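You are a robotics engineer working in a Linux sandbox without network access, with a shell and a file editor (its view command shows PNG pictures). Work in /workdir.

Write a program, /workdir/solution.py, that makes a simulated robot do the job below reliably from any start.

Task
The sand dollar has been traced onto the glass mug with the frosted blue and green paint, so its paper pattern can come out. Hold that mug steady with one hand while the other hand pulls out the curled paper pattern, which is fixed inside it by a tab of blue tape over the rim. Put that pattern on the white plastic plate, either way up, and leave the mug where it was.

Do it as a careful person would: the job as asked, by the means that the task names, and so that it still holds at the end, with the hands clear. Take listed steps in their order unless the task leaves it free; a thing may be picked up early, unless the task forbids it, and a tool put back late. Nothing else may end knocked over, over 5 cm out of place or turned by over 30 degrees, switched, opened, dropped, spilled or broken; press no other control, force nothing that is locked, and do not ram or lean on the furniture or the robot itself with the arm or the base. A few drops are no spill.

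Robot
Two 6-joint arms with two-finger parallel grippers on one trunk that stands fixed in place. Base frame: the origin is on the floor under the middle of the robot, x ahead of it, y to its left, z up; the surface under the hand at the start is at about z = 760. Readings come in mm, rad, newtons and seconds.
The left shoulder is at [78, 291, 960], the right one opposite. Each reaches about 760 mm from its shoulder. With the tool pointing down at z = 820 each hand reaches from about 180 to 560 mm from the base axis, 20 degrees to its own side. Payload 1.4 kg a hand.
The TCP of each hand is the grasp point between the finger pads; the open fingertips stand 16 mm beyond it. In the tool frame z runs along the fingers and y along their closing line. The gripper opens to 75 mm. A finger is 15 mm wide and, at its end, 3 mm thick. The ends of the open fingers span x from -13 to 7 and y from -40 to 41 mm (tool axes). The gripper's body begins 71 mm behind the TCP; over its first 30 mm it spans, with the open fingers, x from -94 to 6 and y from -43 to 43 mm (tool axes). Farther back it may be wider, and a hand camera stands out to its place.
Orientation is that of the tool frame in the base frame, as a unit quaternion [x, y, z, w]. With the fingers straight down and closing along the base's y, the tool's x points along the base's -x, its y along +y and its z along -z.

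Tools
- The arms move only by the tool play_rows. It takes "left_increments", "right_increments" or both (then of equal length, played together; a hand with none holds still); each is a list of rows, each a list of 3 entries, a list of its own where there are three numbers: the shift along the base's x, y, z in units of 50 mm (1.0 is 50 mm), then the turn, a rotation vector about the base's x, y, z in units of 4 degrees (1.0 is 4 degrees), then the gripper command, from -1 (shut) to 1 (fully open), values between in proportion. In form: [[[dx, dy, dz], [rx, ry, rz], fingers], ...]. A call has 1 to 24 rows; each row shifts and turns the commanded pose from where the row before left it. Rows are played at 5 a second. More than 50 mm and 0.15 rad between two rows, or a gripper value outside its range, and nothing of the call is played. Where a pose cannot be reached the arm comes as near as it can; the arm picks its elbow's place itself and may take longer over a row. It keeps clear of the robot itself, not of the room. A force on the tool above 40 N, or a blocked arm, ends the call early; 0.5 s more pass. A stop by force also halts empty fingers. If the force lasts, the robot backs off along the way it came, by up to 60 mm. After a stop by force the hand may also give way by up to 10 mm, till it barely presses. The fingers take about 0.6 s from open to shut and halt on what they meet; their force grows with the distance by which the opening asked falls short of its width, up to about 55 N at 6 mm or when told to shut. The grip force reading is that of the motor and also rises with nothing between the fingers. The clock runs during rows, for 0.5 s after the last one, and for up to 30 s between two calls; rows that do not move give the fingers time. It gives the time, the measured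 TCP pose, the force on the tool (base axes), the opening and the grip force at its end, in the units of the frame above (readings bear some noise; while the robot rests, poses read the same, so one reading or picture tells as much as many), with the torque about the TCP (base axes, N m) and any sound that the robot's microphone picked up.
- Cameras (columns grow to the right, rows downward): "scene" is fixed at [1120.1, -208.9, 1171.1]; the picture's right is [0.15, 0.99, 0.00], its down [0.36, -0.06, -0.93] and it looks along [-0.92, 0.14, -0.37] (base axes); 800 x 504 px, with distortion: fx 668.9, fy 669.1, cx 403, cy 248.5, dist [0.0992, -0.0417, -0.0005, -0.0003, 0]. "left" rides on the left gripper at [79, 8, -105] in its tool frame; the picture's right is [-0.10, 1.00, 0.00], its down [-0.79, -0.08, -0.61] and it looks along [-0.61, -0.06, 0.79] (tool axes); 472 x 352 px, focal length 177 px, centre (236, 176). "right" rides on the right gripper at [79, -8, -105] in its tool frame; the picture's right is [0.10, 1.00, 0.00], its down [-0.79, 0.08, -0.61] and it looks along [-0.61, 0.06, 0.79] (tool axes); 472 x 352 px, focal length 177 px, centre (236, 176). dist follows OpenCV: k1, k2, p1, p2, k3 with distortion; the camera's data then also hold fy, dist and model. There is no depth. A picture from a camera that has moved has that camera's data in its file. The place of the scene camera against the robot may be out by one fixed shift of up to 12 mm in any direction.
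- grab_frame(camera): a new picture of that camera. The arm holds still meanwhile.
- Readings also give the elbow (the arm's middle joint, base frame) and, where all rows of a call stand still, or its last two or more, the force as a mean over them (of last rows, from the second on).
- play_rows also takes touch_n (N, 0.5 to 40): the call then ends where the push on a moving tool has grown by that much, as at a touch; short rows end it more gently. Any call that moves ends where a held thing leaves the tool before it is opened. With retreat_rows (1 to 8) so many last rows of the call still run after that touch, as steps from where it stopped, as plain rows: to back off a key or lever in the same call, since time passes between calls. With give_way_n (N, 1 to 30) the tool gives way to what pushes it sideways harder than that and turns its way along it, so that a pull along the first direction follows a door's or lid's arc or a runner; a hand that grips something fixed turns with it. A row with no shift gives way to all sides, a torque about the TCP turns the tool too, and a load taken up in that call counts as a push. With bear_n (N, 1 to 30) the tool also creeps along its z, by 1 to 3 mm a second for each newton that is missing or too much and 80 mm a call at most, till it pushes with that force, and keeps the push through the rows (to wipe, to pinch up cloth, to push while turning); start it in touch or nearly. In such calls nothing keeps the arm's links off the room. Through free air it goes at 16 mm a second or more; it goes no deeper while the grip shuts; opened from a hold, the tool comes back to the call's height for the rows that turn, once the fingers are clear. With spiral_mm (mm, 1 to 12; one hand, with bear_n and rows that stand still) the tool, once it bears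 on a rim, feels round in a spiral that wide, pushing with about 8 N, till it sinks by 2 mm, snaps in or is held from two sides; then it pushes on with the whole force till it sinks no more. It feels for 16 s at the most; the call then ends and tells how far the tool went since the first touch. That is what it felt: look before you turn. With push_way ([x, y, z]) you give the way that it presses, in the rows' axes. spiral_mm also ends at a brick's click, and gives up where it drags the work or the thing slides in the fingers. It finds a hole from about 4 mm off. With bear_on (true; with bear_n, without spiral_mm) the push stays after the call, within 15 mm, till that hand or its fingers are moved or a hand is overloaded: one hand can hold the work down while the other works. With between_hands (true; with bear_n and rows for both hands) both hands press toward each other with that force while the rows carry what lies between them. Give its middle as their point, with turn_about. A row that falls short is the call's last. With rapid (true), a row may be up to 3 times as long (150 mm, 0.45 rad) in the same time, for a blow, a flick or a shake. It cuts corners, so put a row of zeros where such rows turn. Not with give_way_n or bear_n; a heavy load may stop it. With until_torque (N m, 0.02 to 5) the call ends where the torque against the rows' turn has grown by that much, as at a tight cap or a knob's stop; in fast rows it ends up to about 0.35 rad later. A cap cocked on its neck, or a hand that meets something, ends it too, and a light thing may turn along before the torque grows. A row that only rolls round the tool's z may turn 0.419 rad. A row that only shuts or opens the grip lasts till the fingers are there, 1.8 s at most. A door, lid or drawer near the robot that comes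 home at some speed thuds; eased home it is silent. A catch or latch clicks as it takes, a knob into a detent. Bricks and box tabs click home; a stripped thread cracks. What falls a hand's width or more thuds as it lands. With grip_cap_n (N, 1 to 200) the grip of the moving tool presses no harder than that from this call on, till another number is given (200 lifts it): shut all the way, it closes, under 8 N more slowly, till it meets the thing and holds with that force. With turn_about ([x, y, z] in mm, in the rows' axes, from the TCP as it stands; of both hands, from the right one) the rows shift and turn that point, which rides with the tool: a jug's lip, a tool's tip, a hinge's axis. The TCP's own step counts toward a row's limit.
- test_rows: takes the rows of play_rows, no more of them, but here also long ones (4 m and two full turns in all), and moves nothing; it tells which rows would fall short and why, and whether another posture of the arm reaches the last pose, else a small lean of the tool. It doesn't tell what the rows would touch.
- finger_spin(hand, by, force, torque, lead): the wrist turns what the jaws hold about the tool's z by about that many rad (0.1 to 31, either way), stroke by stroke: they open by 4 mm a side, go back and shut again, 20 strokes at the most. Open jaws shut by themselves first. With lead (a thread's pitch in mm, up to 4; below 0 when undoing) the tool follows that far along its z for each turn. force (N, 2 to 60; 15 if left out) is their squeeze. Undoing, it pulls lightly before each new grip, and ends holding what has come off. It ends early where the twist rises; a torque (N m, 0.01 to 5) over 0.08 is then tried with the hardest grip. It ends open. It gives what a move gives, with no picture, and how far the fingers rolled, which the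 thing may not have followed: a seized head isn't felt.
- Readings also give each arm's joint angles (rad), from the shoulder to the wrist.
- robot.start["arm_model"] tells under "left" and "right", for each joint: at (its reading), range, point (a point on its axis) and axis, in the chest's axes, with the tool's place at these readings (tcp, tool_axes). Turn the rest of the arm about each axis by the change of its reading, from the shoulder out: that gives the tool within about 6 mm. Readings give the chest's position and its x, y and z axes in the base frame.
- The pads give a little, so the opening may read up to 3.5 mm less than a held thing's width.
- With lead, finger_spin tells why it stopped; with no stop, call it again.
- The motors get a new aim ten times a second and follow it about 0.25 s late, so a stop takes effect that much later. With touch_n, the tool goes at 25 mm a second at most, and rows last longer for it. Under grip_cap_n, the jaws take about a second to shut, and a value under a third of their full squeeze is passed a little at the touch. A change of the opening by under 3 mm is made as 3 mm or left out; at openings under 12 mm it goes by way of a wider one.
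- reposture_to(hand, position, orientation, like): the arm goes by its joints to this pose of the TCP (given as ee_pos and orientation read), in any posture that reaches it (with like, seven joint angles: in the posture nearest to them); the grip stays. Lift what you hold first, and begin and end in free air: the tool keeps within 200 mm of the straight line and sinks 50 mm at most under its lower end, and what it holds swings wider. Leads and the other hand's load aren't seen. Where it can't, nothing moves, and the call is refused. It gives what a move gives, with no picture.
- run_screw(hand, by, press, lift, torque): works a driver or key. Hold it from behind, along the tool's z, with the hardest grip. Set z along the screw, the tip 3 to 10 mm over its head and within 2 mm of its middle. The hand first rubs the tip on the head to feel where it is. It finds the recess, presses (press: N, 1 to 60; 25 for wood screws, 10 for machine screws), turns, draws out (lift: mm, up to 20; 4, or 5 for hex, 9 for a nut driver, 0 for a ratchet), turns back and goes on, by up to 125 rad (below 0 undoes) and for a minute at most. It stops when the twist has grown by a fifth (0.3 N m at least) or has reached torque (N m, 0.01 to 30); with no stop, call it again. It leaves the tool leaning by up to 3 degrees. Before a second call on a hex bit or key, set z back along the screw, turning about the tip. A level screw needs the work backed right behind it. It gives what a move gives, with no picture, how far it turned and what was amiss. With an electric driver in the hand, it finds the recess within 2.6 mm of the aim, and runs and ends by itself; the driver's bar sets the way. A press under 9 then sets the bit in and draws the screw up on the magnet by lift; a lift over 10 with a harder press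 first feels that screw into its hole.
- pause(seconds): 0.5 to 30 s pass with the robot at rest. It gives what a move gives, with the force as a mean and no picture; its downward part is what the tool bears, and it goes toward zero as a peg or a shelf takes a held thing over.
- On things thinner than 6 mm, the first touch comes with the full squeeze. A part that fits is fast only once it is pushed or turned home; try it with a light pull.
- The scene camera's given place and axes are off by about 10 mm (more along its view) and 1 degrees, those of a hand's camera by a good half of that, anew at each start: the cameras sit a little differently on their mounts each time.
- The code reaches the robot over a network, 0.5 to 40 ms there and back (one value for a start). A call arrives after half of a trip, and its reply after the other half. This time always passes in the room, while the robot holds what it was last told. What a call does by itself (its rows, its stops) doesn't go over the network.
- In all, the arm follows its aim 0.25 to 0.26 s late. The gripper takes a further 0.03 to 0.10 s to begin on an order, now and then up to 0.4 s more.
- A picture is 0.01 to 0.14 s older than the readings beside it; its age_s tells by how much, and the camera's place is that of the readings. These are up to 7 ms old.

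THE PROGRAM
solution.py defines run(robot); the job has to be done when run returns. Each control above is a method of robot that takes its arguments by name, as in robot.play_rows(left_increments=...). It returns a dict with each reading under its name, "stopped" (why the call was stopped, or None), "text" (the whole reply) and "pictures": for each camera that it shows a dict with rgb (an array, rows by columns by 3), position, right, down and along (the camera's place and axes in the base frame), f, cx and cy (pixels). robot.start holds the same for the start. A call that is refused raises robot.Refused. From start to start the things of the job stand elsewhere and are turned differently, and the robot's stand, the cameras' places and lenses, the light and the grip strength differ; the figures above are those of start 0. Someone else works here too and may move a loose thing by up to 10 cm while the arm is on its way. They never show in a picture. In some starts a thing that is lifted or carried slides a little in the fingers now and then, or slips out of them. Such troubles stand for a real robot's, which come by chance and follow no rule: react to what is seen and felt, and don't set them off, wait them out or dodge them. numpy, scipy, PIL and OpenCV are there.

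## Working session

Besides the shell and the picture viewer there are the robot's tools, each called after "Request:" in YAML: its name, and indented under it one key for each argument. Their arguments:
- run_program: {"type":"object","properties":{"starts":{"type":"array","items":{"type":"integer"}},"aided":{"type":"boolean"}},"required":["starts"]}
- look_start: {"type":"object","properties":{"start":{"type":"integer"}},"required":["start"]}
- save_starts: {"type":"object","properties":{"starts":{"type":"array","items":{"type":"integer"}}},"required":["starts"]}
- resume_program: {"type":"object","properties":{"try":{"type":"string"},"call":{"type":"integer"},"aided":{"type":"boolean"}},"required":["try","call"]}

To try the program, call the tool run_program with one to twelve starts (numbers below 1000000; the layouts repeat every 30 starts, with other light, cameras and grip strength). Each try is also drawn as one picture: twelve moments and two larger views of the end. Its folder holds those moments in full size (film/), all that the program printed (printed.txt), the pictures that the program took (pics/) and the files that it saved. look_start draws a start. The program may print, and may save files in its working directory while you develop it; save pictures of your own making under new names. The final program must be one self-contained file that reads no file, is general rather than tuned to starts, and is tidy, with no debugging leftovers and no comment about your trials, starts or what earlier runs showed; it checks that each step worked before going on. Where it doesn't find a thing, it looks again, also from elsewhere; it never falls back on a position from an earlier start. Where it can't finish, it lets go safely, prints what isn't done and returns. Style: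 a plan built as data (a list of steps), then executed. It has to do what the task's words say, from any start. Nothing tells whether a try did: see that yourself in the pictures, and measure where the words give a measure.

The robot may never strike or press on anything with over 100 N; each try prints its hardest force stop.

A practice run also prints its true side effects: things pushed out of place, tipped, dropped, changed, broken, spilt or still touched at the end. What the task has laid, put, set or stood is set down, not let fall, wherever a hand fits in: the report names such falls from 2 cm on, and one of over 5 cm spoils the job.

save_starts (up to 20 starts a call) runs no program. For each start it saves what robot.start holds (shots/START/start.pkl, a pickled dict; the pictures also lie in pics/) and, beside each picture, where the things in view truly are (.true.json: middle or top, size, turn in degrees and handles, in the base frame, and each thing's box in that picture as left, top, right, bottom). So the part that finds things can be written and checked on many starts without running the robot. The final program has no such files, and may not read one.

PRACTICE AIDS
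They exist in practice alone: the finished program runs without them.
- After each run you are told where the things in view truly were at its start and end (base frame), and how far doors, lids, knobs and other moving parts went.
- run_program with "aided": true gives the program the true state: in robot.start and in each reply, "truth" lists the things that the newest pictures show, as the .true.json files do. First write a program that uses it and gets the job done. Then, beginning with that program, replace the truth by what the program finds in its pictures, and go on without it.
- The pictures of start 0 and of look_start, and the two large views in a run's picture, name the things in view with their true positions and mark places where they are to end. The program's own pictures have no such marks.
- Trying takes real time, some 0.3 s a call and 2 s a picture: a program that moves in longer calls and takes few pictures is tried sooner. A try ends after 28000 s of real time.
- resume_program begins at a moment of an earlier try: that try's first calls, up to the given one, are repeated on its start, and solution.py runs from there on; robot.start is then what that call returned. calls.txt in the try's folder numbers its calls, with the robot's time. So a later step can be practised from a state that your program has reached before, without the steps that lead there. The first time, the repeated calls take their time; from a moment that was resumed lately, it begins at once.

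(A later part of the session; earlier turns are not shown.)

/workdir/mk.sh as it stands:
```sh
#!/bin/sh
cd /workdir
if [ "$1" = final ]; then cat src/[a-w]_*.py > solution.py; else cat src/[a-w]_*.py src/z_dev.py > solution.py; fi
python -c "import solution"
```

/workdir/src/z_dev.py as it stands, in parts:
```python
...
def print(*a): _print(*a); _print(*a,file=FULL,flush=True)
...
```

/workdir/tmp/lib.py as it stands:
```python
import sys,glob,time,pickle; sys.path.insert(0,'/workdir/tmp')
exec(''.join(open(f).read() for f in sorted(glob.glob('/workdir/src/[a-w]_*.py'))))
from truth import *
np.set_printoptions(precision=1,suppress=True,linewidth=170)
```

Request:
run_program:
  starts: [7032,7037,7040,7022,7023,7030,7033,7035,7045,7047,7027,7041]

```text
start 7032: the program ran to its end; ended at 206 s after 105 calls; force stops 0; side effects: none; picture: runs/045_start7032/film.png
truly, at the start (base frame, mm): painted glass mug middle [533.0, -181.0, 807.0], turned -154.0 degrees; taped pattern middle [484.0, -160.0, 822.0], turned -154.0 degrees; plastic plate middle [461.0, -407.0, 769.0], turned 98.0 degrees
truly, at the end (base frame, mm): painted glass mug middle [528.0, -171.0, 807.0], turned -151.0 degrees; taped pattern middle [449.0, -419.0, 769.0], turned 67.0 degrees; plastic plate middle [461.0, -407.0, 769.0], turned 98.0 degrees
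roles right 7.0 (357, -12) (199, 62) 0.0 fetched
Done.

start 7037: the program ran to its end; ended at 182 s after 102 calls; force stops 0; side effects: none; picture: runs/045_start7037/film.png
truly, at the start (base frame, mm): painted glass mug middle [519.0, 291.0, 807.0], turned -75.0 degrees; taped pattern middle [489.0, 246.0, 822.0], turned -75.0 degrees; plastic plate middle [441.0, -18.0, 769.0], turned -160.0 degrees
truly, at the end (base frame, mm): painted glass mug middle [516.0, 284.0, 807.0], turned -75.0 degrees; taped pattern middle [442.0, -18.0, 769.0], turned -180.0 degrees; plastic plate middle [441.0, -18.0, 769.0], turned -160.0 degrees; stirring stick middle [620.0, -450.0, 761.0], turned -84.0 degrees
truly, parts that move: grey bottle flip lid turns from 0 (shut) to 150 (open) degrees: -0 at the start, -0 to -0 on the way, -0 at the end
roles right 5.6 (9, 48) (178, -10) 0.0 fetched
Done.

start 7040: the program ran to its end; ended at 200 s after 110 calls; force stops 0; side effects: none; picture: runs/045_start7040/film.png
truly, at the start (base frame, mm): painted glass mug middle [552.0, 403.0, 807.0], turned -110.0 degrees; taped pattern middle [502.0, 383.0, 822.0], turned -110.0 degrees; plastic plate middle [506.0, -13.0, 769.0], turned 59.0 degrees
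truly, at the end (base frame, mm): painted glass mug middle [557.0, 396.0, 807.0], turned -112.0 degrees; taped pattern middle [503.0, -13.0, 769.0], turned 162.0 degrees; plastic plate middle [506.0, -13.0, 769.0], turned 59.0 degrees
roles right 5.7 (9, 48) (193, -10) 0.0 fetched
Done.

start 7022: the program ran to its end; ended at 113 s after 67 calls; force stops 0; side effects: none; picture: runs/045_start7022/film.png
truly, at the start (base frame, mm): painted glass mug middle [556.0, -75.0, 807.0], turned 36.0 degrees; taped pattern middle [608.0, -86.0, 822.0], turned 36.0 degrees; plastic plate middle [518.0, -360.0, 769.0], turned 22.0 degrees
truly, at the end (base frame, mm): painted glass mug middle [554.0, -74.0, 807.0], turned 32.0 degrees; taped pattern middle [507.0, -360.0, 774.0], turned -34.0 degrees; plastic plate middle [518.0, -360.0, 769.0], turned 22.0 degrees
truly, parts that move: grey bottle flip lid turns from 0 (shut) to 150 (open) degrees: -0 at the start, -0 to -0 on the way, -0 at the end; flow medium bottle flip lid turns from 0 (shut) to 150 (open) degrees: -0 at the start, -0 to -0 on the way, -0 at the end
roles right 9.1 (352, 42) (154, 62) 0.0 
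Done.

start 7023: the program ran to its end; ended at 105 s after 60 calls; force stops 0; side effects: none; picture: runs/045_start7023/film.png
truly, at the start (base frame, mm): painted glass mug middle [414.0, 130.0, 807.0], turned -35.0 degrees; taped pattern middle [420.0, 77.0, 822.0], turned -35.0 degrees; plastic plate middle [460.0, -245.0, 769.0], turned -54.0 degrees; masking tape roll middle [741.0, 309.0, 772.0], turned -65.0 degrees
truly, at the end (base frame, mm): painted glass mug middle [422.0, 128.0, 807.0], turned -32.0 degrees; taped pattern middle [446.0, -245.0, 774.0], turned -5.0 degrees; plastic plate middle [460.0, -245.0, 769.0], turned -54.0 degrees; stirring stick middle [620.0, -500.0, 761.0], turned -84.0 degrees
roles right 10.6 (351, 48) (124, 62) 0.0 
Done.

start 7030: the program ran to its end; ended at 123 s after 67 calls; force stops 0; side effects: none; picture: runs/045_start7030/film.png
truly, at the start (base frame, mm): painted glass mug middle [452.0, 266.0, 807.0], turned 48.0 degrees; taped pattern middle [506.0, 265.0, 822.0], turned 48.0 degrees; plastic plate middle [476.0, -61.0, 769.0], turned -162.0 degrees
truly, at the end (base frame, mm): painted glass mug middle [452.0, 269.0, 807.0], turned 51.0 degrees; taped pattern middle [469.0, -57.0, 774.0], turned -58.0 degrees; plastic plate middle [476.0, -61.0, 769.0], turned -162.0 degrees; stirring stick middle [620.0, -500.0, 761.0], turned -84.0 degrees
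roles left 12.6 (355, 12) (184, 62) 0.0 
Done.

start 7033: the program ran to its end; ended at 216 s after 151 calls; force stops 0; side effects: none; picture: runs/045_start7033/film.png
truly, at the start (base frame, mm): painted glass mug middle [451.0, 105.0, 807.0], turned -64.0 degrees; taped pattern middle [431.0, 56.0, 822.0], turned -64.0 degrees; plastic plate middle [545.0, -208.0, 769.0], turned -93.0 degrees; blank glass mug middle [713.0, 681.0, 807.0], turned 70.0 degrees
truly, at the end (base frame, mm): painted glass mug middle [438.0, 110.0, 807.0], turned -62.0 degrees; taped pattern middle [461.0, 77.0, 809.0], turned -159.0 degrees; plastic plate middle [545.0, -208.0, 769.0], turned -93.0 degrees
roles left 10.6 (352, 54) (119, 38) -52.0 
Couldn't pull the pattern out: stopped in row 5 (left hand): the held thing left the tool; the commanded pose is now the measured one.
Couldn't let go of the mug: stopped in row 1 (left hand): the held thing left the tool; the commanded pose is now the measured one.
Couldn't pick the fallen pattern up: the fingers can't get at the pattern.
Couldn't pick the fallen pattern up: the fingers can't get at the pattern.
Couldn't pick the fallen pattern up: the fingers can't get at the pattern.
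Couldn't pick the fallen pattern up: the fingers can't get at the pattern.
Not done: the pattern is to lie on the plate.

start 7035: the program ran to its end; ended at 114 s after 63 calls; force stops 0; side effects: none; picture: runs/045_start7035/film.png
truly, at the start (base frame, mm): painted glass mug middle [493.0, 142.0, 807.0], turned -98.0 degrees; taped pattern middle [448.0, 112.0, 822.0], turned -98.0 degrees; plastic plate middle [520.0, -273.0, 769.0], turned 51.0 degrees
truly, at the end (base frame, mm): painted glass mug middle [492.0, 141.0, 807.0], turned -100.0 degrees; taped pattern middle [512.0, -274.0, 769.0], turned 155.0 degrees; plastic plate middle [520.0, -273.0, 769.0], turned 51.0 degrees
roles right 7.0 (9, 48) (220, 30) 0.0 
Done.

start 7045: the program ran to its end; ended at 115 s after 64 calls; force stops 0; side effects: none; picture: runs/045_start7045/film.png
truly, at the start (base frame, mm): painted glass mug middle [520.0, 215.0, 807.0], turned -75.0 degrees; taped pattern middle [490.0, 170.0, 822.0], turned -75.0 degrees; plastic plate middle [428.0, -200.0, 769.0], turned -59.0 degrees
truly, at the end (base frame, mm): painted glass mug middle [525.0, 210.0, 807.0], turned -74.0 degrees; taped pattern middle [437.0, -189.0, 774.0], turned -105.0 degrees; plastic plate middle [428.0, -200.0, 769.0], turned -59.0 degrees; stirring stick middle [620.0, -500.0, 761.0], turned -84.0 degrees
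truly, parts that move: grey bottle flip lid turns from 0 (shut) to 150 (open) degrees: -0 at the start, -0 to -0 on the way, -0 at the end
roles left 16.6 (352, 54) (126, 62) -52.0 
Done.

start 7047: the program ran to its end; ended at 106 s after 60 calls; force stops 0; side effects: none; picture: runs/045_start7047/film.png
truly, at the start (base frame, mm): painted glass mug middle [506.0, 240.0, 807.0], turned -128.0 degrees; taped pattern middle [452.0, 237.0, 822.0], turned -128.0 degrees; plastic plate middle [455.0, -120.0, 769.0], turned -16.0 degrees; masking tape roll middle [741.0, 309.0, 772.0], turned -65.0 degrees
truly, at the end (base frame, mm): painted glass mug middle [505.0, 238.0, 807.0], turned -126.0 degrees; taped pattern middle [451.0, -121.0, 774.0], turned -105.0 degrees; plastic plate middle [455.0, -120.0, 769.0], turned -16.0 degrees; stirring stick middle [620.0, -500.0, 761.0], turned -84.0 degrees
truly, parts that move: grey bottle flip lid turns from 0 (shut) to 150 (open) degrees: -0 at the start, -0 to -0 on the way, -0 at the end
roles left 9.3 (4, 0) (171, 62) 0.0 
Done.

start 7027: the program ran to its end; ended at 108 s after 62 calls; force stops 0; side effects: none; picture: runs/045_start7027/film.png
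truly, at the start (base frame, mm): painted glass mug middle [416.0, 249.0, 807.0], turned 151.0 degrees; taped pattern middle [404.0, 301.0, 822.0], turned 151.0 degrees; plastic plate middle [355.0, -153.0, 769.0], turned 24.0 degrees; masking tape roll middle [691.0, 359.0, 772.0], turned -65.0 degrees
truly, at the end (base frame, mm): painted glass mug middle [418.0, 250.0, 807.0], turned 148.0 degrees; taped pattern middle [321.0, -184.0, 769.0], turned 17.0 degrees; plastic plate middle [355.0, -153.0, 769.0], turned 24.0 degrees; stirring stick middle [570.0, -450.0, 761.0], turned -84.0 degrees; mixing cup middle [620.0, -335.0, 780.0], turned -90.0 degrees
roles left 8.0 (5, 12) (231, 62) 0.0 
Done.

start 7041: the program ran to its end; ended at 114 s after 64 calls; force stops 0; side effects: none; picture: runs/045_start7041/film.png
truly, at the start (base frame, mm): painted glass mug middle [418.0, 48.0, 807.0], turned 146.0 degrees; taped pattern middle [411.0, 101.0, 822.0], turned 146.0 degrees; plastic plate middle [434.0, -273.0, 769.0], turned 170.0 degrees
truly, at the end (base frame, mm): painted glass mug middle [419.0, 46.0, 807.0], turned 146.0 degrees; taped pattern middle [430.0, -270.0, 769.0], turned 51.0 degrees; plastic plate middle [434.0, -273.0, 769.0], turned 170.0 degrees; stirring stick middle [620.0, -500.0, 761.0], turned -84.0 degrees
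roles left 7.2 (5, 12) (195, 46) 0.0 
Done.
```

```bash
cd /workdir; cat runs/045_start7033/full.txt | cut -c1-220 | head -90; cd tmp; python shuts.py 045; grep -h ease ../runs/045*/full.txt | cut -c1-200
```

```text
t0 raise the hands
t0 find the plate
    t0 plate left None
    t0 plate right None
           t8 joints left 2 at [ 384.1  154.5 1013.6] miss [-1.5 -1.4  1. ]
    t8 plate left None
           t12 joints right 2 at [ 381.7 -233.1 1012.9] miss [0.3 0.7 0.3]
    t12 plate right [ 532.5 -207.2  777. ]
           t15 joints right 2 at [ 494.2 -215.5  945.5] miss [ 1.7 -0.2  0.9]
    t15 plate right [ 539.8 -205.3  777. ]
t15 find the mug
    t15 mug left (array([463.5,  80. ]), 219, True)
           t20 joints left 2 at [455.4  82.7 963. ] miss [ 1.  -0.5 -0.7]
    t20 mug left (array([461.2,  74.3]), 218, True)
t20 have the mug within reach of both hands
roles left 10.6 (352, 54) (119, 38) -52.0 
t20 hold the mug
           t25 joints left 2 at [ 299.1  464.6 1045. ] miss [-1.6 -0.1  0.1]
           t28 joints right 2 at [505.5  33.1 943.4] miss [-0.1  0.3  1.1]
       rim #9 [-2.9 12.2  0.6] [ 0.8 -0.4] sup 0.62 h 124 -6
           t31 move right [501.4  46.1 914. ] miss [-0.8  0.  -1. ] [-0.2  0.3  0.2] q [ 60  81 103  73  35 -46] [8.8, 5.5, 1.4]
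       rim #10 [ 1.5 -0.2  0.2] [ 1.  -0.5] sup 0.58 h 94 -1
           t35 move right [504.6  50.8 889.1] miss [-1.4 -0.6 -1.7] [-0.  -0.1  0.2] q [ 60  84 109  63  34 -45] [0.1, -0.4, 1.1]
       rim #11 [-0.   0.2 -0.2] [ 0.9 -0.1] sup 0.54 h 67 -2
           t38 move right [507.5  59.3 852.2] miss [-1.2 -2.6 -3.8] [-0.4  0.8 -0.2] q [ 61  92 109  56  33 -43] [-2.0, -2.7, 0.4]
           t39 move right [507.5  59.3 852.2] miss [ 1.1 -0.  -2. ] [ 0.  0. -0.] q [ 61  92 109  55  33 -43] [0.2, -0.9, -1.7]
           ease right [ 1.8 -1.5  1.4 -1.9 -1.5  1.6] [ 0.4 -0.5  0.4] [0.2, -0.9, -1.7] [-4.1, -2.8, -1.5]
    t43 shut right 4.8 27.5 [508.1  59.9 852.3]
t43 pull the pattern out
           t47 joints left 2 at [385.5  86.8 944.9] miss [ 0.3  1.8 -2.4]
       rim #12 [-3.2 -1.7 27.4] [-4.   5.4] sup 0.56 h 78 4
           t51 move left [386.8  73.6 942. ] miss [ 0.7 -0.9  2.7] [-0.4 -0.4 -0.4] q [-49  -9 241 -21 -32  17] [2.4, 0.1, 0.0]
       rim #13 [-2.5 -0.3  1.2] [-3.9  5.6] sup 0.54 h 60 2
           t55 move left [397.7  57.9 913.6] miss [-2.8  0.3 -3.8] [ 0.6  0.4 -0. ] q [-53   5 242 -35 -28  15] [-1.7, 2.4, 2.0]
           t56 move left [397.7  57.9 913.6] miss [0.8 0.8 0.3] [-0.3  0.   0.2] q [-52   5 242 -36 -29  15] [-5.1, 0.4, -0.2]
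           t57 move left [410.2  43.2 885.6] miss [0.5 0.7 0.2] [-0.2  0.   0.3] q [-54  19 239 -49 -27  13] [-2.0, 3.3, 1.9]
           ease left [-1.4  1.  -1.5 -0.3  0.8 -0.3] [0.1 0.4 0.2] [-2.0, 3.3, 1.9] [-0.7, -0.1, 0.4]
    t62 left [411.3  44.2 886.8] [-1.3, 1.0, 1.1] 9.2 ['heard: pop']
    t62 shut left 9.2 8.7 [411.3  44.2 886.8]
           t63 move left [410.1  46.  904.7] miss [ -5.7   3.3 -15.2] [1.5 2.5 0. ] q [-54  16 237 -38 -28  14] [5.0, -4.1, -9.1]
    t65 left [413.3  50.5 924.9] [1.6, -1.5, -1.8] 0.0 ['stopped in row 5 (left hand): the held thing left the tool; the commanded pose is now the ']
Couldn't pull the pattern out: stopped in row 5 (left hand): the held thing left the tool; the commanded pose is now the measured one.
t65 let go of the mug
    t65 right [495.1  67.7 852.5] [0.0, 0.5, 0.9] 32.5 ['stopped in row 1 (left hand): the held thing left the tool; the commanded pose is now the ']
Couldn't let go of the mug: stopped in row 1 (left hand): the held thing left the tool; the commanded pose is now the measured one.
t65 let go of the mug
           t68 move right [492.9  48.6 932.3] miss [ 0.9 -1.  -5.2] [-0.5  0.7 -0.1] q [ 59  84  91  85  39 -44] [0.0, 0.1, -4.4]
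t68 raise the hands
t68 find the plate
           t71 joints right 2 at [ 441.8 -228.  1001.1] miss [ 0.8 -1.7  5.5]
    t71 plate right [ 535.5 -208.3  777. ]
           t74 joints right 2 at [ 494.5 -215.9  944.7] miss [-0.9  0.4  0.1]
    t74 plate right [ 538.3 -205.3  777. ]
t74 find the mug
           t78 joints left 2 at [ 408.5  106.4 1012.6] miss [-1.   1.4  0. ]
    t78 mug left (array([450.4,  84.2]), 218, False)
           t81 joints left 2 at [443.8  84.6 964.8] miss [ 2.5 -2.9  1.1]
    t81 mug left (array([448.2,  80. ]), 218, False)
t81 pick the fallen pattern up
           t84 joints left 2 at [370.2  84.6 960.5] miss [ 1.5  1.2 -3.3]
       patterns #19 [Lying(disc=array([490.7,  27. , 770. ]), tab=array([542.1,  51.6, 770. ]))]
           t85 joints left 2 at [449.7  52.7 944.8] miss [-2.7  0.8 -1.5]
       patterns #20 []
           t89 joints left 2 at [ 296.3  463.4 1046.3] miss [-4.4 -1.3  1.4]
           t91 joints right 2 at [426.7 -20.8 931. ] miss [ 0.5  1.9 -2. ]
       patterns #21 []
           t92 joints right 2 at [373.8   9.7 963.6] miss [-1.  -1.  -0.2]
       patterns #22 []
           t95 joints right 2 at [ 440.7 -225.4  996.8] miss [1.2 1.  1.2]
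       patterns #23 []
           t98 joints left 2 at [ 387.1  153.4 1013.1] miss [ 1.5 -2.5  0.5]
       patterns #24 []
           t99 joints right 2 at [ 380.9 -234.5 1014.3] miss [-0.5 -0.7  1.7]
       patterns #25 []
           t101 joints left 2 at [ 413.   337.9 1011.7] miss [ 3.   2.3 -0.9]
       patterns #26 [Lying(disc=array([516.6,  31.6, 770. ]), tab=array([556.3,  19.2, 770. ]))]
           t103 joints left 2 at [446.6  74.1 934.1] miss [-0.1  0.8  1.1]
       patterns #27 [Lying(disc=array([483.8,  26.8, 770. ]), tab=array([532.4,  51.4, 770. ]))]
Couldn't pick the fallen pattern up: the fingers can't get at the pattern.
t103 raise the hands
t103 find the plate
           t105 joints right 2 at [ 440.2 -225.4  994.1] miss [ 0.7  1.  -1.5]
    t105 plate right [ 537.8 -209.6  777. ]
           t107 joints right 2 at [ 495.1 -218.3  943.7] miss [-2.6 -0.8 -0.9]
    t107 plate right [ 540.1 -209.2  777. ]
t107 find the mug
           t110 joints left 2 at [ 398.1  113.1 1012.9] miss [1.5 2.2 0.3]
    t110 mug left (array([450.3,  85. ]), 218, False)
           t113 joints left 2 at [440.7  87.8 965.1] miss [-0.5 -0.5  1.4]
    t113 mug left (array([448.8,  80.6]), 218, False)
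out  -2.1 dz  0.2 holder  0.7 yaw -0.3 w 10.0 F 18.4 pop 0 Fz  -2.3 rise 15 w 9.7 l045_start7041
out  -1.2 dz -0.6 holder  0.1 yaw  0.0 w 10.6 F 19.6 pop 0 Fz  -3.2 rise  9 w 10.4 r045_start7022
out  -1.1 dz  1.3 holder -0.1 yaw -0.0 w 10.9 F  7.2 pop 0 Fz  -1.5 rise 18 w 10.9 l045_start7047
out  -0.3 dz  0.8 holder -0.1 yaw -0.2 w  9.2 F  8.7 pop 0 Fz  -9.1 rise  3 w 0.0 l045_start7033
out  -0.0 dz  0.1 holder -0.1 yaw  0.0 w 11.0 F  9.5 pop 0 Fz  -2.6 rise 15 w 10.5 r045_start7032
out   0.2 dz -0.9 holder -0.2 yaw  0.2 w 10.0 F 21.4 pop 0 Fz  -2.6 rise 12 w 9.8 r045_start7040
out   0.3 dz  0.2 holder  0.0 yaw  0.0 w 10.4 F 20.5 pop 0 Fz  -1.5 rise 18 w 9.9 l045_start7027
out   0.5 dz  0.2 holder -0.1 yaw  0.0 w 10.4 F 19.7 pop 1 Fz  -2.0 rise 13 w 10.1 r045_start7035
out   0.7 dz  0.0 holder -0.2 yaw  0.2 w 10.4 F  7.0 pop 0 Fz  -2.8 rise 14 w 9.9 r045_start7023
out   0.9 dz  0.8 holder -0.0 yaw  0.1 w 11.5 F  4.5 pop 0 Fz  -2.7 rise 15 w 10.3 l045_start7030
out   1.0 dz  0.0 holder -0.2 yaw  0.4 w 10.0 F  6.6 pop 0 Fz  -2.7 rise  8 w 9.9 r045_start7037
out   1.4 dz  0.1 holder -0.1 yaw -0.4 w  9.2 F 21.9 pop 0 Fz  -3.5 rise 17 w 9.2 l045_start7045
0.036541008341199055 0.9879935901551452
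           ease left [ 0.6 -1.3  0.7 -0.6 -0.8  0.1] [-0.5 -0.2 -1.6] [2.9, -4.3, 0.0] [1.3, -1.0, -0.3]
           ease right [ 1.6  1.7 -2.1 -0.8 -1.   1. ] [-0.3 -0.2  0.2] [-4.4, -1.7, 1.2] [1.8, -0.6, -0.2]
           ease left [-1.4  1.2  0.5 -0.4  1.6 -0.1] [0.3 0.4 0.4] [3.5, 0.6, 1.2] [-1.7, 0.9, 0.7]
           ease right [-0.9  1.5  0.8 -0.9 -2.  -1. ] [-0.2  0.4 -0.2] [-0.3, 0.5, 1.3] [-1.0, -3.5, -0.3]
           ease right [-0.8  1.3 -0.7 -2.   1.4 -1. ] [-0.3  0.3  0.2] [-0.4, 2.0, 0.3] [0.5, 2.1, 1.4]
           ease left [ 1.   1.3  1.5 -1.4 -0.6  1.9] [-0.1 -1.2  0.2] [0.4, -0.3, 2.3] [-1.1, 1.0, -0.2]
           ease right [-0.3  1.6 -1.3  0.6  0.5 -1. ] [0.5 0.9 2.8] [-6.8, -10.5, 0.3] [-0.1, 0.3, 0.7]
           ease left [-0.5  1.8  0.3  0.1  0.9 -1.8] [0.2 0.2 0.8] [-0.7, 0.3, 2.3] [-10.2, 1.2, -2.0]
           ease right [ 1.3  1.3  0.9 -1.3 -0.4  1.3] [ 0.  -0.8  0.3] [3.7, -0.3, 1.8] [-0.5, 0.0, -0.8]
           ease left [-2.2  0.9 -0.8 -1.2  1.1 -1.2] [1.7 1.8 0.6] [-8.3, 7.4, 2.5] [-1.7, 1.7, 0.4]
           ease right [ 0.7  0.8  2.2 -1.8 -0.9 -0.3] [-0.2 -0.3  0.4] [-2.8, -1.1, 0.5] [-1.8, 0.7, -1.2]
           ease right [ 0.3  1.2  1.5 -1.3  1.  -0.5] [ 0.  -0.5 -0.7] [2.3, -0.9, 2.7] [-2.5, -0.6, 0.2]
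           ease right [ 1.8 -1.5  1.4 -1.9 -1.5  1.6] [ 0.4 -0.5  0.4] [0.2, -0.9, -1.7] [-4.1, -2.8, -1.5]
           ease left [-1.4  1.  -1.5 -0.3  0.8 -0.3] [0.1 0.4 0.2] [-2.0, 3.3, 1.9] [-0.7, -0.1, 0.4]
           ease left [-1.2  1.5  0.6 -0.7  1.2 -2.1] [0.5 0.5 0. ] [0.8, 0.4, 1.7] [-1.5, 0.1, -0.4]
           ease right [ 1.8  1.  -1.1 -1.7 -2.7  1.4] [ 0.2 -0.4  0.2] [-4.5, -3.9, 0.6] [-4.1, -2.8, -1.1]
           ease left [ 0.7 -1.2 -0.1 -0.5 -0.8  1.9] [-0.5 -0.3 -0.9] [9.2, -2.7, -1.6] [2.9, -1.0, -0.1]
           ease left [-0.6  1.   1.9 -1.9  0.7  0.6] [-0.4  0.9  0.5] [0.0, 0.7, 2.3] [-1.4, 0.5, -0.5]
           ease right [ 2.   1.2 -1.5 -0.3 -1.2  2.2] [ 1.  -0.8  0.7] [-4.7, -7.0, -0.7] [0.6, 1.0, 0.3]
           ease left [-1.1  1.2  1.8 -1.5  1.8 -0.9] [0.4 1.  0.6] [-2.4, 2.2, 2.5] [-2.2, 0.6, -1.0]
           ease left [ 1.2  1.1  2.  -1.4 -1.1  2.2] [-0.5  0.   0.9] [1.3, -0.9, 1.4] [-6.6, -0.7, -1.3]
           ease left [-0.4  0.9  2.3 -2.2  1.1  0.7] [-0.3 -0.3  0.4] [-4.6, -0.9, 1.2] [-1.7, -0.7, -0.9]
           ease right [-0.5  1.2 -2.2 -1.   0.7  1.2] [-0.2  0.4  1. ] [-3.8, -8.1, -0.4] [1.0, 2.7, 0.9]
           ease left [-2.4  0.9  1.3 -1.   2.4 -1.4] [0.5 0.3 0. ] [0.0, -0.1, 2.5] [-1.9, 0.7, 0.0]
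           ease right [ 0.8 -1.   1.  -0.5 -1.2  0.8] [-0.1 -1.  -0.9] [3.9, 5.1, -0.4] [0.1, -0.4, -1.0]
           ease left [-0.5  1.2  1.7 -1.6 -1.1  0.8] [0.4 0.4 0.4] [1.4, -0.6, 1.5] [-4.2, 1.4, -1.3]
           ease right [ 1.   0.9  0.5  0.2 -1.3  1.1] [0.2 0.4 1.2] [-11.1, -10.8, 0.9] [2.4, 0.6, -0.4]
           ease left [-1.1  1.   0.9 -0.2  1.  -1.1] [0.1 0.2 0.5] [0.9, 1.0, 1.7] [-1.6, 0.6, -0.4]
           ease right [ 0.8  1.7 -2.1  0.5 -1.   1.1] [ 0.3 -0.7  0.4] [-6.5, -6.2, 1.8] [0.0, 0.4, 0.7]
           ease left [ 0.7  0.6  2.4 -1.1 -1.1  1.2] [0.1 0.5 0.5] [-0.3, 0.0, 2.3] [-4.5, -0.5, -0.4]
```

View /workdir/runs/045_start7033/film.png

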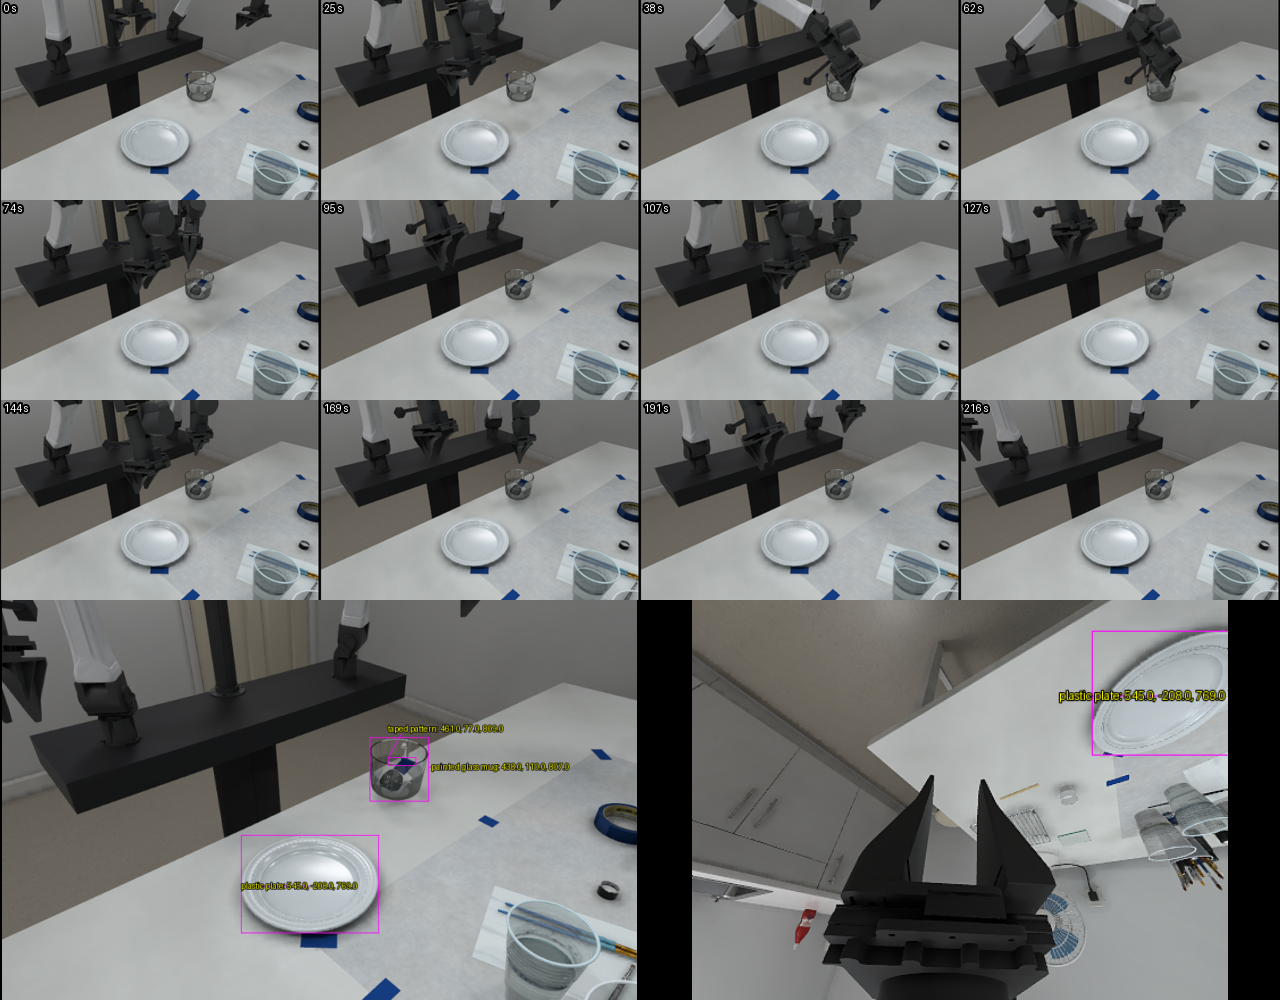

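```bash
cd /workdir; cat tmp/j.sh; echo ----; cat tmp/jam3.py; echo ----; cat tmp/lib.py; echo ---; cat tmp/lv.py; sed -n 1,60p runs/045_start7033/calls.txt | cut -c1-160; ls runs/045_start7033 runs/045_start7033/film runs/045_start7033/pics | head -80
```

```text
cd /workdir; ./mk.sh final; (echo "PICS=$1; DO='''$2'''"; cat tmp/jam3.py) >> solution.py
----

np.set_printoptions(precision=1,suppress=True,linewidth=190)
def run(robot):
    arms=Arms(robot); hand='left'; o=OTHER[hand]
    arms.openings={hand:32.0,o:0.0}
    h0=arms.pose(o)[0]; p0=arms.pose(hand)[0]; rows=[]
    def show(n):
        r=arms.readings
        print(n,'puller',arms.pose(hand)[0]-p0,r[hand+'_force'],'w',r[hand+'_width'],r[hand+'_grip_force'],'holder',arms.pose(o)[0]-h0,r[o+'_width'],'pop' if 'pop' in r['text'] else '',r['stopped'] or '')
        if PICS:
            rows.append([robot.grab_frame(camera=c)['pictures'][c]['rgb'] for c in ('left','right','scene')])
    def shut(cap): arms.shut(hand,cap); show('shut')
    def pull(steps,rot=np.zeros(3)):
        p,R=arms.pose(hand)
        for s in steps: arms.move(hand,p+s*UP,turn(rot)@R,8); show('pull')
    out=unit(arms.pose(hand)[1][:,1]*[1,1,0]); out*=np.sign(out@(p0-h0)); tang=np.cross(UP,out)
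    exec(DO,{**globals(),**locals()})
    if PICS: import pickle; pickle.dump(rows,open('rows.pkl','wb'))
----
import sys,glob,time,pickle; sys.path.insert(0,'/workdir/tmp')
exec(''.join(open(f).read() for f in sorted(glob.glob('/workdir/src/[a-w]_*.py'))))
from truth import *
np.set_printoptions(precision=1,suppress=True,linewidth=170)
---
from lib import *
def load(run,i):
    h,rgb,f,mid,place,axes,free,pose,t=pickle.load(open(run+'/log.pkl','rb'))[i]
    v=View(dict(rgb=rgb,f=f,cx=mid[0]+.5,cy=mid[1]+.5),place,axes); v.free=free.astype(np.float32); return v
if __name__=='__main__':
  tiles=[]
  for run in sorted(glob.glob('/workdir/runs/019_start*')):
    v=load(run,-1); l=patterns_in(v,*AREA); l=[x for x in l]; 
    import re
    m=re.findall(r'disc=array\(\[ *([-\d.]+) *, *([-\d.]+)',open(run+'/full.txt').read())[-1]; c=np.array(m,float)
    ch=[v.plan_view(v.rgb[...,k],c-75,c+75,LYING_Z,0.4)[1] for k in range(3)]
    im=np.clip(np.dstack(ch)*1.2,0,255).astype(np.uint8)[:374,:374][::-1,:,::-1].copy(); cv2.putText(im,run[-7:],(5,15),0,0.5,(0,0,255)); tiles.append(im)
  cv2.imwrite('z.png',np.vstack([np.hstack(tiles[:4]),np.hstack(tiles[4:])]))
1 0.1 s grab_frame
2 0.4 s grab_frame
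3 1.0 s grab_frame
4 3.4 s grab_frame
5 7.9 s play_rows
6 7.9 s grab_frame
7 11.8 s play_rows
8 11.8 s grab_frame
9 15.0 s play_rows
10 15.0 s grab_frame
11 16.4 s grab_frame
12 19.9 s play_rows
13 19.9 s grab_frame
14 25.3 s play_rows
15 28.0 s play_rows
16 28.0 s grab_frame
17 31.4 s play_rows
18 31.4 s grab_frame
19 34.8 s play_rows
20 34.8 s grab_frame
21 38.5 s play_rows
22 39.2 s play_rows
23 39.9 s play_rows
24 43.2 s play_rows
25 46.9 s play_rows
26 46.9 s grab_frame
27 51.4 s play_rows
28 51.4 s grab_frame
29 55.1 s play_rows
30 55.8 s play_rows
31 55.8 s grab_frame
32 57.1 s play_rows
33 57.9 s play_rows
34 61.6 s play_rows
35 62.9 s play_rows
36 64.8 s play_rows
37 65.3 s play_rows
38 66.4 s play_rows
39 68.3 s play_rows
40 70.8 s play_rows
41 70.8 s grab_frame
42 74.1 s play_rows
43 74.1 s grab_frame
44 78.1 s play_rows
45 78.1 s grab_frame
46 80.9 s play_rows
47 81.0 s grab_frame
48 83.6 s play_rows
49 83.6 s grab_frame
50 85.3 s play_rows
51 85.3 s grab_frame
52 88.9 s play_rows
53 90.8 s play_rows
54 90.8 s grab_frame
55 92.2 s play_rows
56 92.2 s grab_frame
57 94.6 s play_rows
58 94.6 s grab_frame
59 97.5 s play_rows
60 97.5 s grab_frame
runs/045_start7033:
calls.pkl
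calls.txt
film
film.png
full.txt
log.pkl
pics
printed.txt
solution.py

runs/045_start7033/film:
00_0s.png
01_25s.png
02_38s.png
03_62s.png
04_74s.png
05_95s.png
06_107s.png
07_127s.png
08_144s.png
09_169s.png
10_191s.png
11_216s.png

runs/045_start7033/pics:
000_left.json
000_left.png
000_right.json
000_right.png
000_scene.json
000_scene.png
001_left.json
001_left.png
002_right.json
002_right.png
003_left.json
003_left.png
004_right.json
004_right.png
007_left.json
007_left.png
009_right.json
009_right.png
012_right.json
012_right.png
013_left.json
013_left.png
015_left.json
015_left.png
019_right.json
019_right.png
022_right.json
022_right.png
024_right.json
024_right.png
032_left.json
032_left.png
034_left.json
034_left.png
038_left.json
038_left.png
050_right.json
050_right.png
053_right.json
053_right.png
055_left.json
055_left.png
058_left.json
058_left.png
060_left.json
060_left.png
062_left.json
062_left.png
066_right.json
066_right.png
068_right.json
068_right.png
071_right.json
071_right.png
```

```bash
cd /workdir; sed -i 's/arms.openings={hand:32.0,o:0.0}/arms.openings={hand:32.0 if arms.width(hand)>20 else 0.0,o:0.0}/' tmp/jam3.py; sh tmp/j.sh 1 "show('start'); pull([6,12,18,24,31])"; tail -5 solution.py
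```

```text
        p,R=arms.pose(hand)
        for s in steps: arms.move(hand,p+s*UP,turn(rot)@R,8); show('pull')
    out=unit(arms.pose(hand)[1][:,1]*[1,1,0]); out*=np.sign(out@(p0-h0)); tang=np.cross(UP,out)
    exec(DO,{**globals(),**locals()})
    if PICS: import pickle; pickle.dump(rows,open('rows.pkl','wb'))
```

Request:
resume_program:
  try: "045_start7033"
  call: 34

```text
start 7033: the program crashed; ended at 68 s after 22 calls; force stops 0; side effects: mug is still touched; picture: runs/046_start7033/film.png
truly, at the start (base frame, mm): painted glass mug middle [451.0, 105.0, 807.0], turned -64.0 degrees; taped pattern middle [431.0, 56.0, 822.0], turned -64.0 degrees; plastic plate middle [545.0, -208.0, 769.0], turned -93.0 degrees; blank glass mug middle [713.0, 681.0, 807.0], turned 70.0 degrees
truly, at the end (base frame, mm): painted glass mug middle [442.0, 108.0, 807.0], turned -63.0 degrees; taped pattern middle [422.0, 59.0, 820.0], turned -71.0 degrees; plastic plate middle [545.0, -208.0, 769.0], turned -93.0 degrees; upturned paint cap middle [845.0, 121.0, 768.0], turned -70.0 degrees; soft-grip round brush middle [849.0, 2.0, 764.0], turned 22.0 degrees; soft-grip flat brush middle [850.0, 15.0, 765.0], turned 18.0 degrees; paper towel middle [862.0, -17.0, 761.0], its own corners [[731.0, 11.0, 761.0], [787.0, -128.0, 761.0], [993.0, -45.0, 761.0], [938.0, 93.0, 761.0]], 100% lying open; masking tape roll middle [791.0, 309.0, 772.0], turned -65.0 degrees; blue-stained cup middle [863.0, -127.0, 820.0], turned -90.0 degrees; primer cap middle [858.0, 271.0, 841.0], turned -6.0 degrees; primer bottle middle [858.0, 271.0, 803.0], turned -6.0 degrees
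start puller [0. 0. 0.] [-1.2, 1.8, 0.8] w 9.2 9.1 holder [0. 0. 0.] 4.5 pop 
pull puller [-0.3  0.5  1.2] [1.1, -1.5, -4.5] w 9.2 8.8 holder [-0.5  0.1 -0.6] 4.5  
pull puller [-4.8  2.3  2.3] [4.0, -3.0, -5.9] w 9.2 8.8 holder [-4.   1.5 -0.5] 4.5  
pull puller [-6.9  5.6  3.9] [0.1, -0.6, -7.1] w 9.2 8.6 holder [-6.2  2.8 -0.9] 4.5  
pull puller [-7.6  5.   7.8] [-0.1, 0.5, -9.9] w 9.2 8.5 holder [-6.   2.3 -1.2] 4.8  
Traceback (most recent call last):
  File "solution.py", line 1383, in run
    exec(DO,{**globals(),**locals()})
    ~~~~^^^^^^^^^^^^^^^^^^^^^^^^^^^^^
  File "<string>", line 1, in <module>
  File "solution.py", line 1381, in pull
    for s in steps: arms.move(hand,p+s*UP,turn(rot)@R,8); show('pull')
                    ~~~~~~~~~^^^^^^^^^^^^^^^^^^^^^^^^^^^
  File "solution.py", line 878, in move
    return self.follow(hand, np.array([here, p]), np.array([axes, R]), pace, **options)
           ~~~~~~~~~~~^^^^^^^^^^^^^^^^^^^^^^^^^^^^^^^^^^^^^^^^^^^^^^^^^^^^^^^^^^^^^^^^^
  File "solution.py", line 852, in follow
    return self.lead_through(hand, places, Slerp(along, turns)(stops).as_matrix(), **options)
           ~~~~~~~~~~~~~~~~~^^^^^^^^^^^^^^^^^^^^^^^^^^^^^^^^^^^^^^^^^^^^^^^^^^^^^^^^^^^^^^^^^
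  File "solution.py", line 863, in lead_through
    touched = self.play(hand, list(zip(np.diff(places + ahead - plain, axis=0), map(turn_between, axes, axes[1:]))), **options)
  File "solution.py", line 839, in play
    raise Trouble(stop)
<run_path>.Trouble: stopped in row 5 (left hand): the held thing left the tool; the commanded pose is now the measured one
```

```bash
cd /workdir; ls runs/046_start7033/pics; python - <<'E'
import cv2,glob,numpy as np
L=sorted(glob.glob('runs/046_start7033/pics/*left.png'))[-5:]; R=sorted(glob.glob('runs/046_start7033/pics/*right.png'))[-5:]
print(L,R)
def up(f,box=None):
    im=cv2.imread(f); 
    im=np.clip((im/255.)**0.7*255,0,255).astype(np.uint8)
    return cv2.resize(im,None,fx=2,fy=2,interpolation=cv2.INTER_CUBIC)
cv2.imwrite('z.png',np.vstack([np.hstack([up(L[0]),up(R[0])]),np.hstack([up(L[-1]),up(R[-1])])]))
E
```

```text
044_left.json
044_left.png
045_right.json
045_right.png
046_left.json
046_left.png
047_right.json
047_right.png
048_scene.json
048_scene.png
050_left.json
050_left.png
051_right.json
051_right.png
052_scene.json
052_scene.png
054_left.json
054_left.png
055_right.json
055_right.png
056_scene.json
056_scene.png
058_left.json
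058_left.png
059_right.json
059_right.png
060_scene.json
060_scene.png
062_left.json
062_left.png
063_right.json
063_right.png
064_scene.json
064_scene.png
['runs/046_start7033/pics/046_left.png', 'runs/046_start7033/pics/050_left.png', 'runs/046_start7033/pics/054_left.png', 'runs/046_start7033/pics/058_left.png', 'runs/046_start7033/pics/062_left.png'] ['runs/046_start7033/pics/047_right.png', 'runs/046_start7033/pics/051_right.png', 'runs/046_start7033/pics/055_right.png', 'runs/046_start7033/pics/059_right.png', 'runs/046_start7033/pics/063_right.png']
```

View /workdir/z.png

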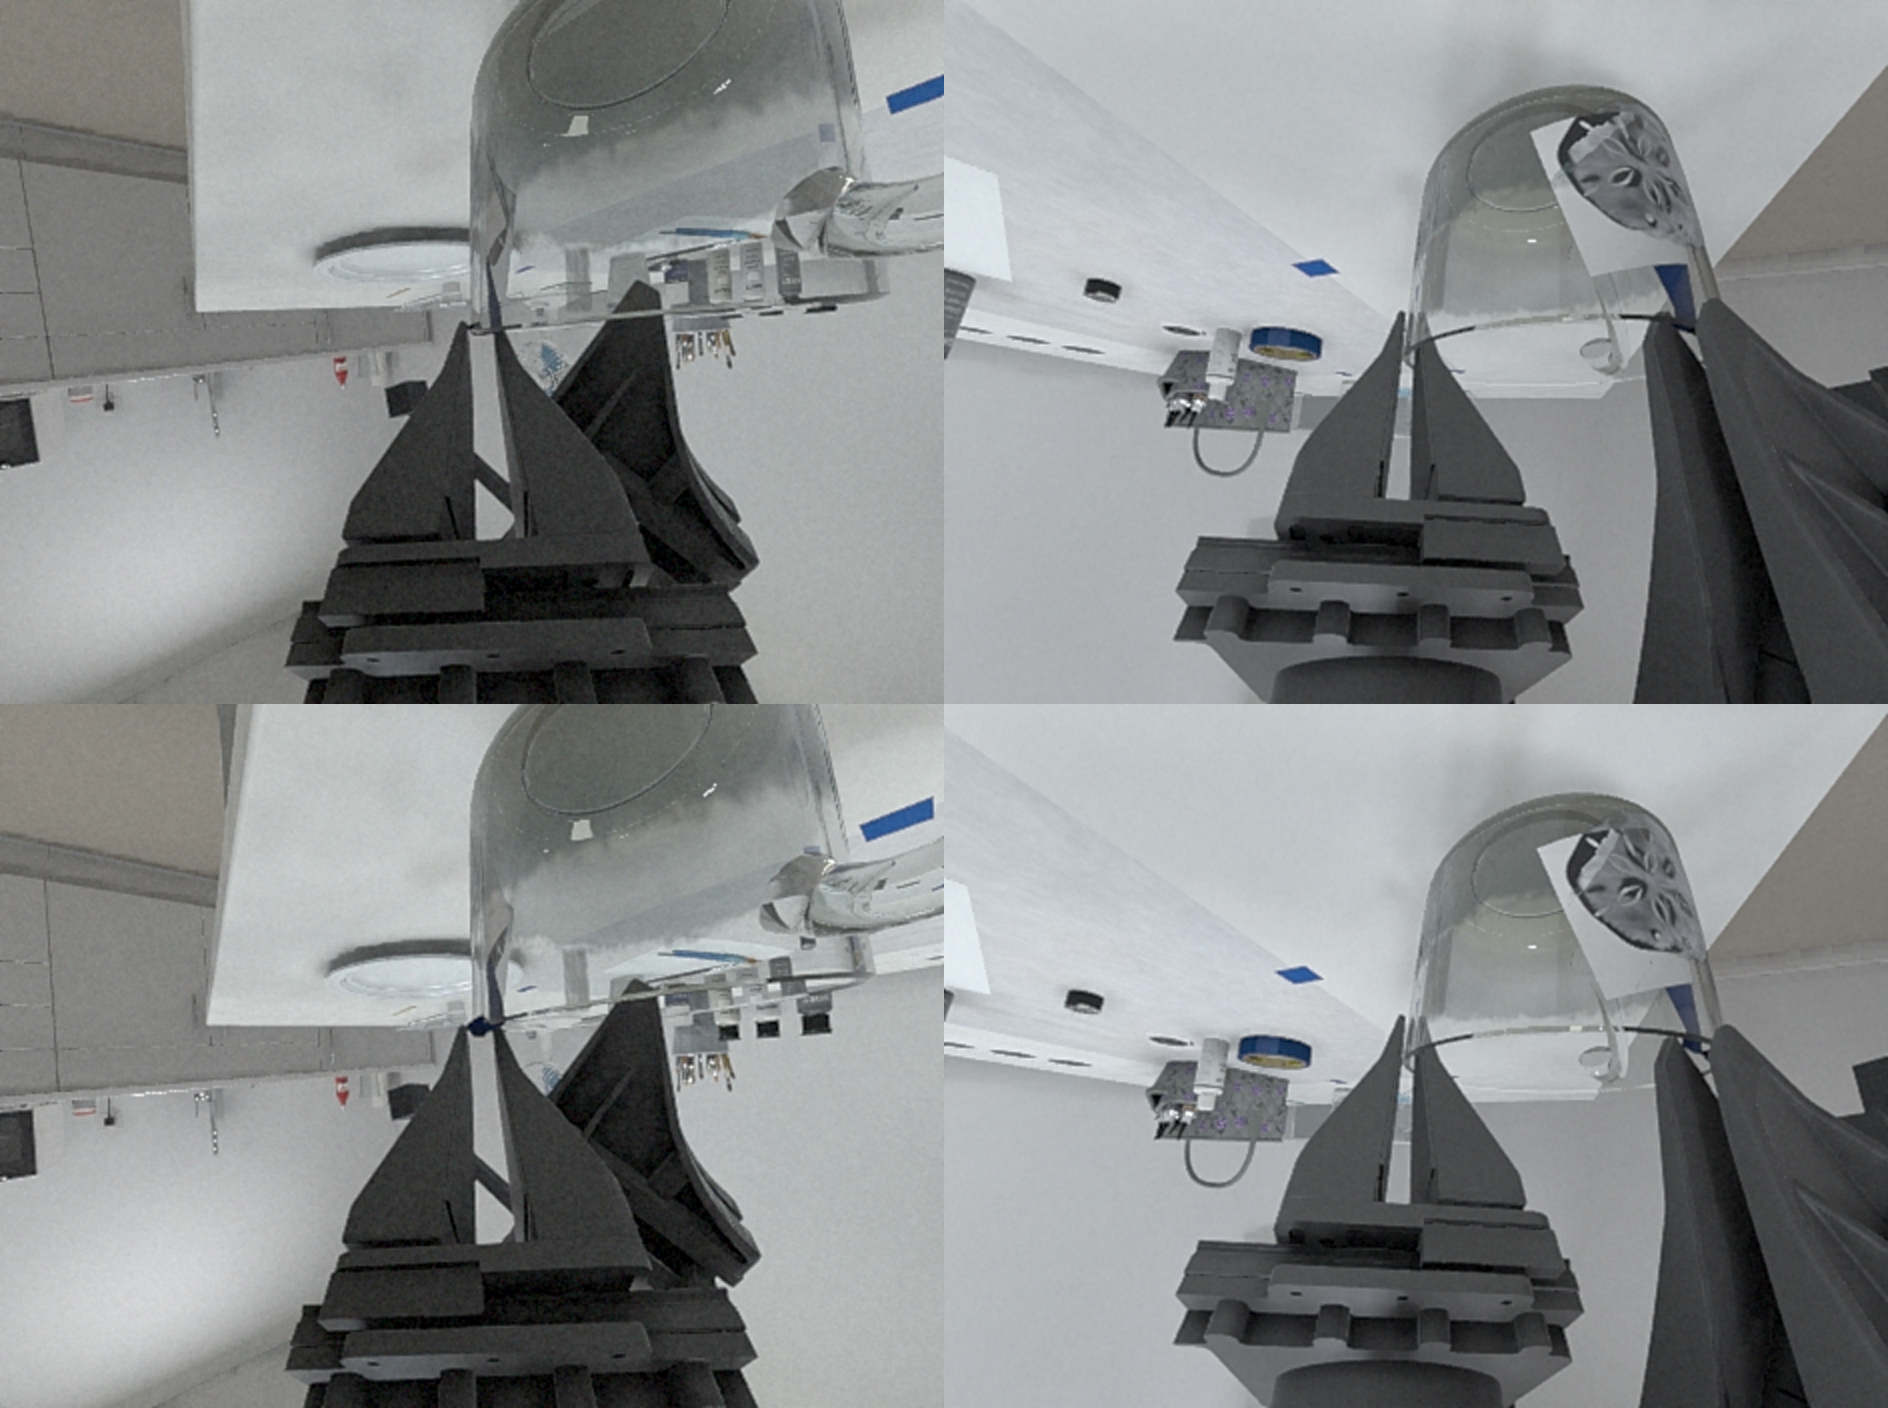

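```bash
cd /workdir; cat > tmp/zoom.py <<'E'
import cv2,glob,numpy as np,sys
run=sys.argv[1]; n=int(sys.argv[2]); boxes={'left':eval(sys.argv[3]),'right':eval(sys.argv[4])}
rows=[]
for h in ('left','right'):
    fs=sorted(glob.glob('runs/%s/pics/*%s.png'%(run,h)))[-n:]
    x,y=boxes[h]
    def up(f):
        im=cv2.imread(f)[y-45:y+45,x-30:x+30]
        im=np.clip((im/255.)**0.6*255,0,255).astype(np.uint8)
        return cv2.resize(im,None,fx=6,fy=6,interpolation=cv2.INTER_CUBIC)[::-1,::-1]
    rows.append(np.hstack([up(f) for f in fs]))
cv2.imwrite('z.png',np.vstack(rows))
E
python tmp/zoom.py 046_start7033 5 243,155 370,150
```

```text
(no output)
```

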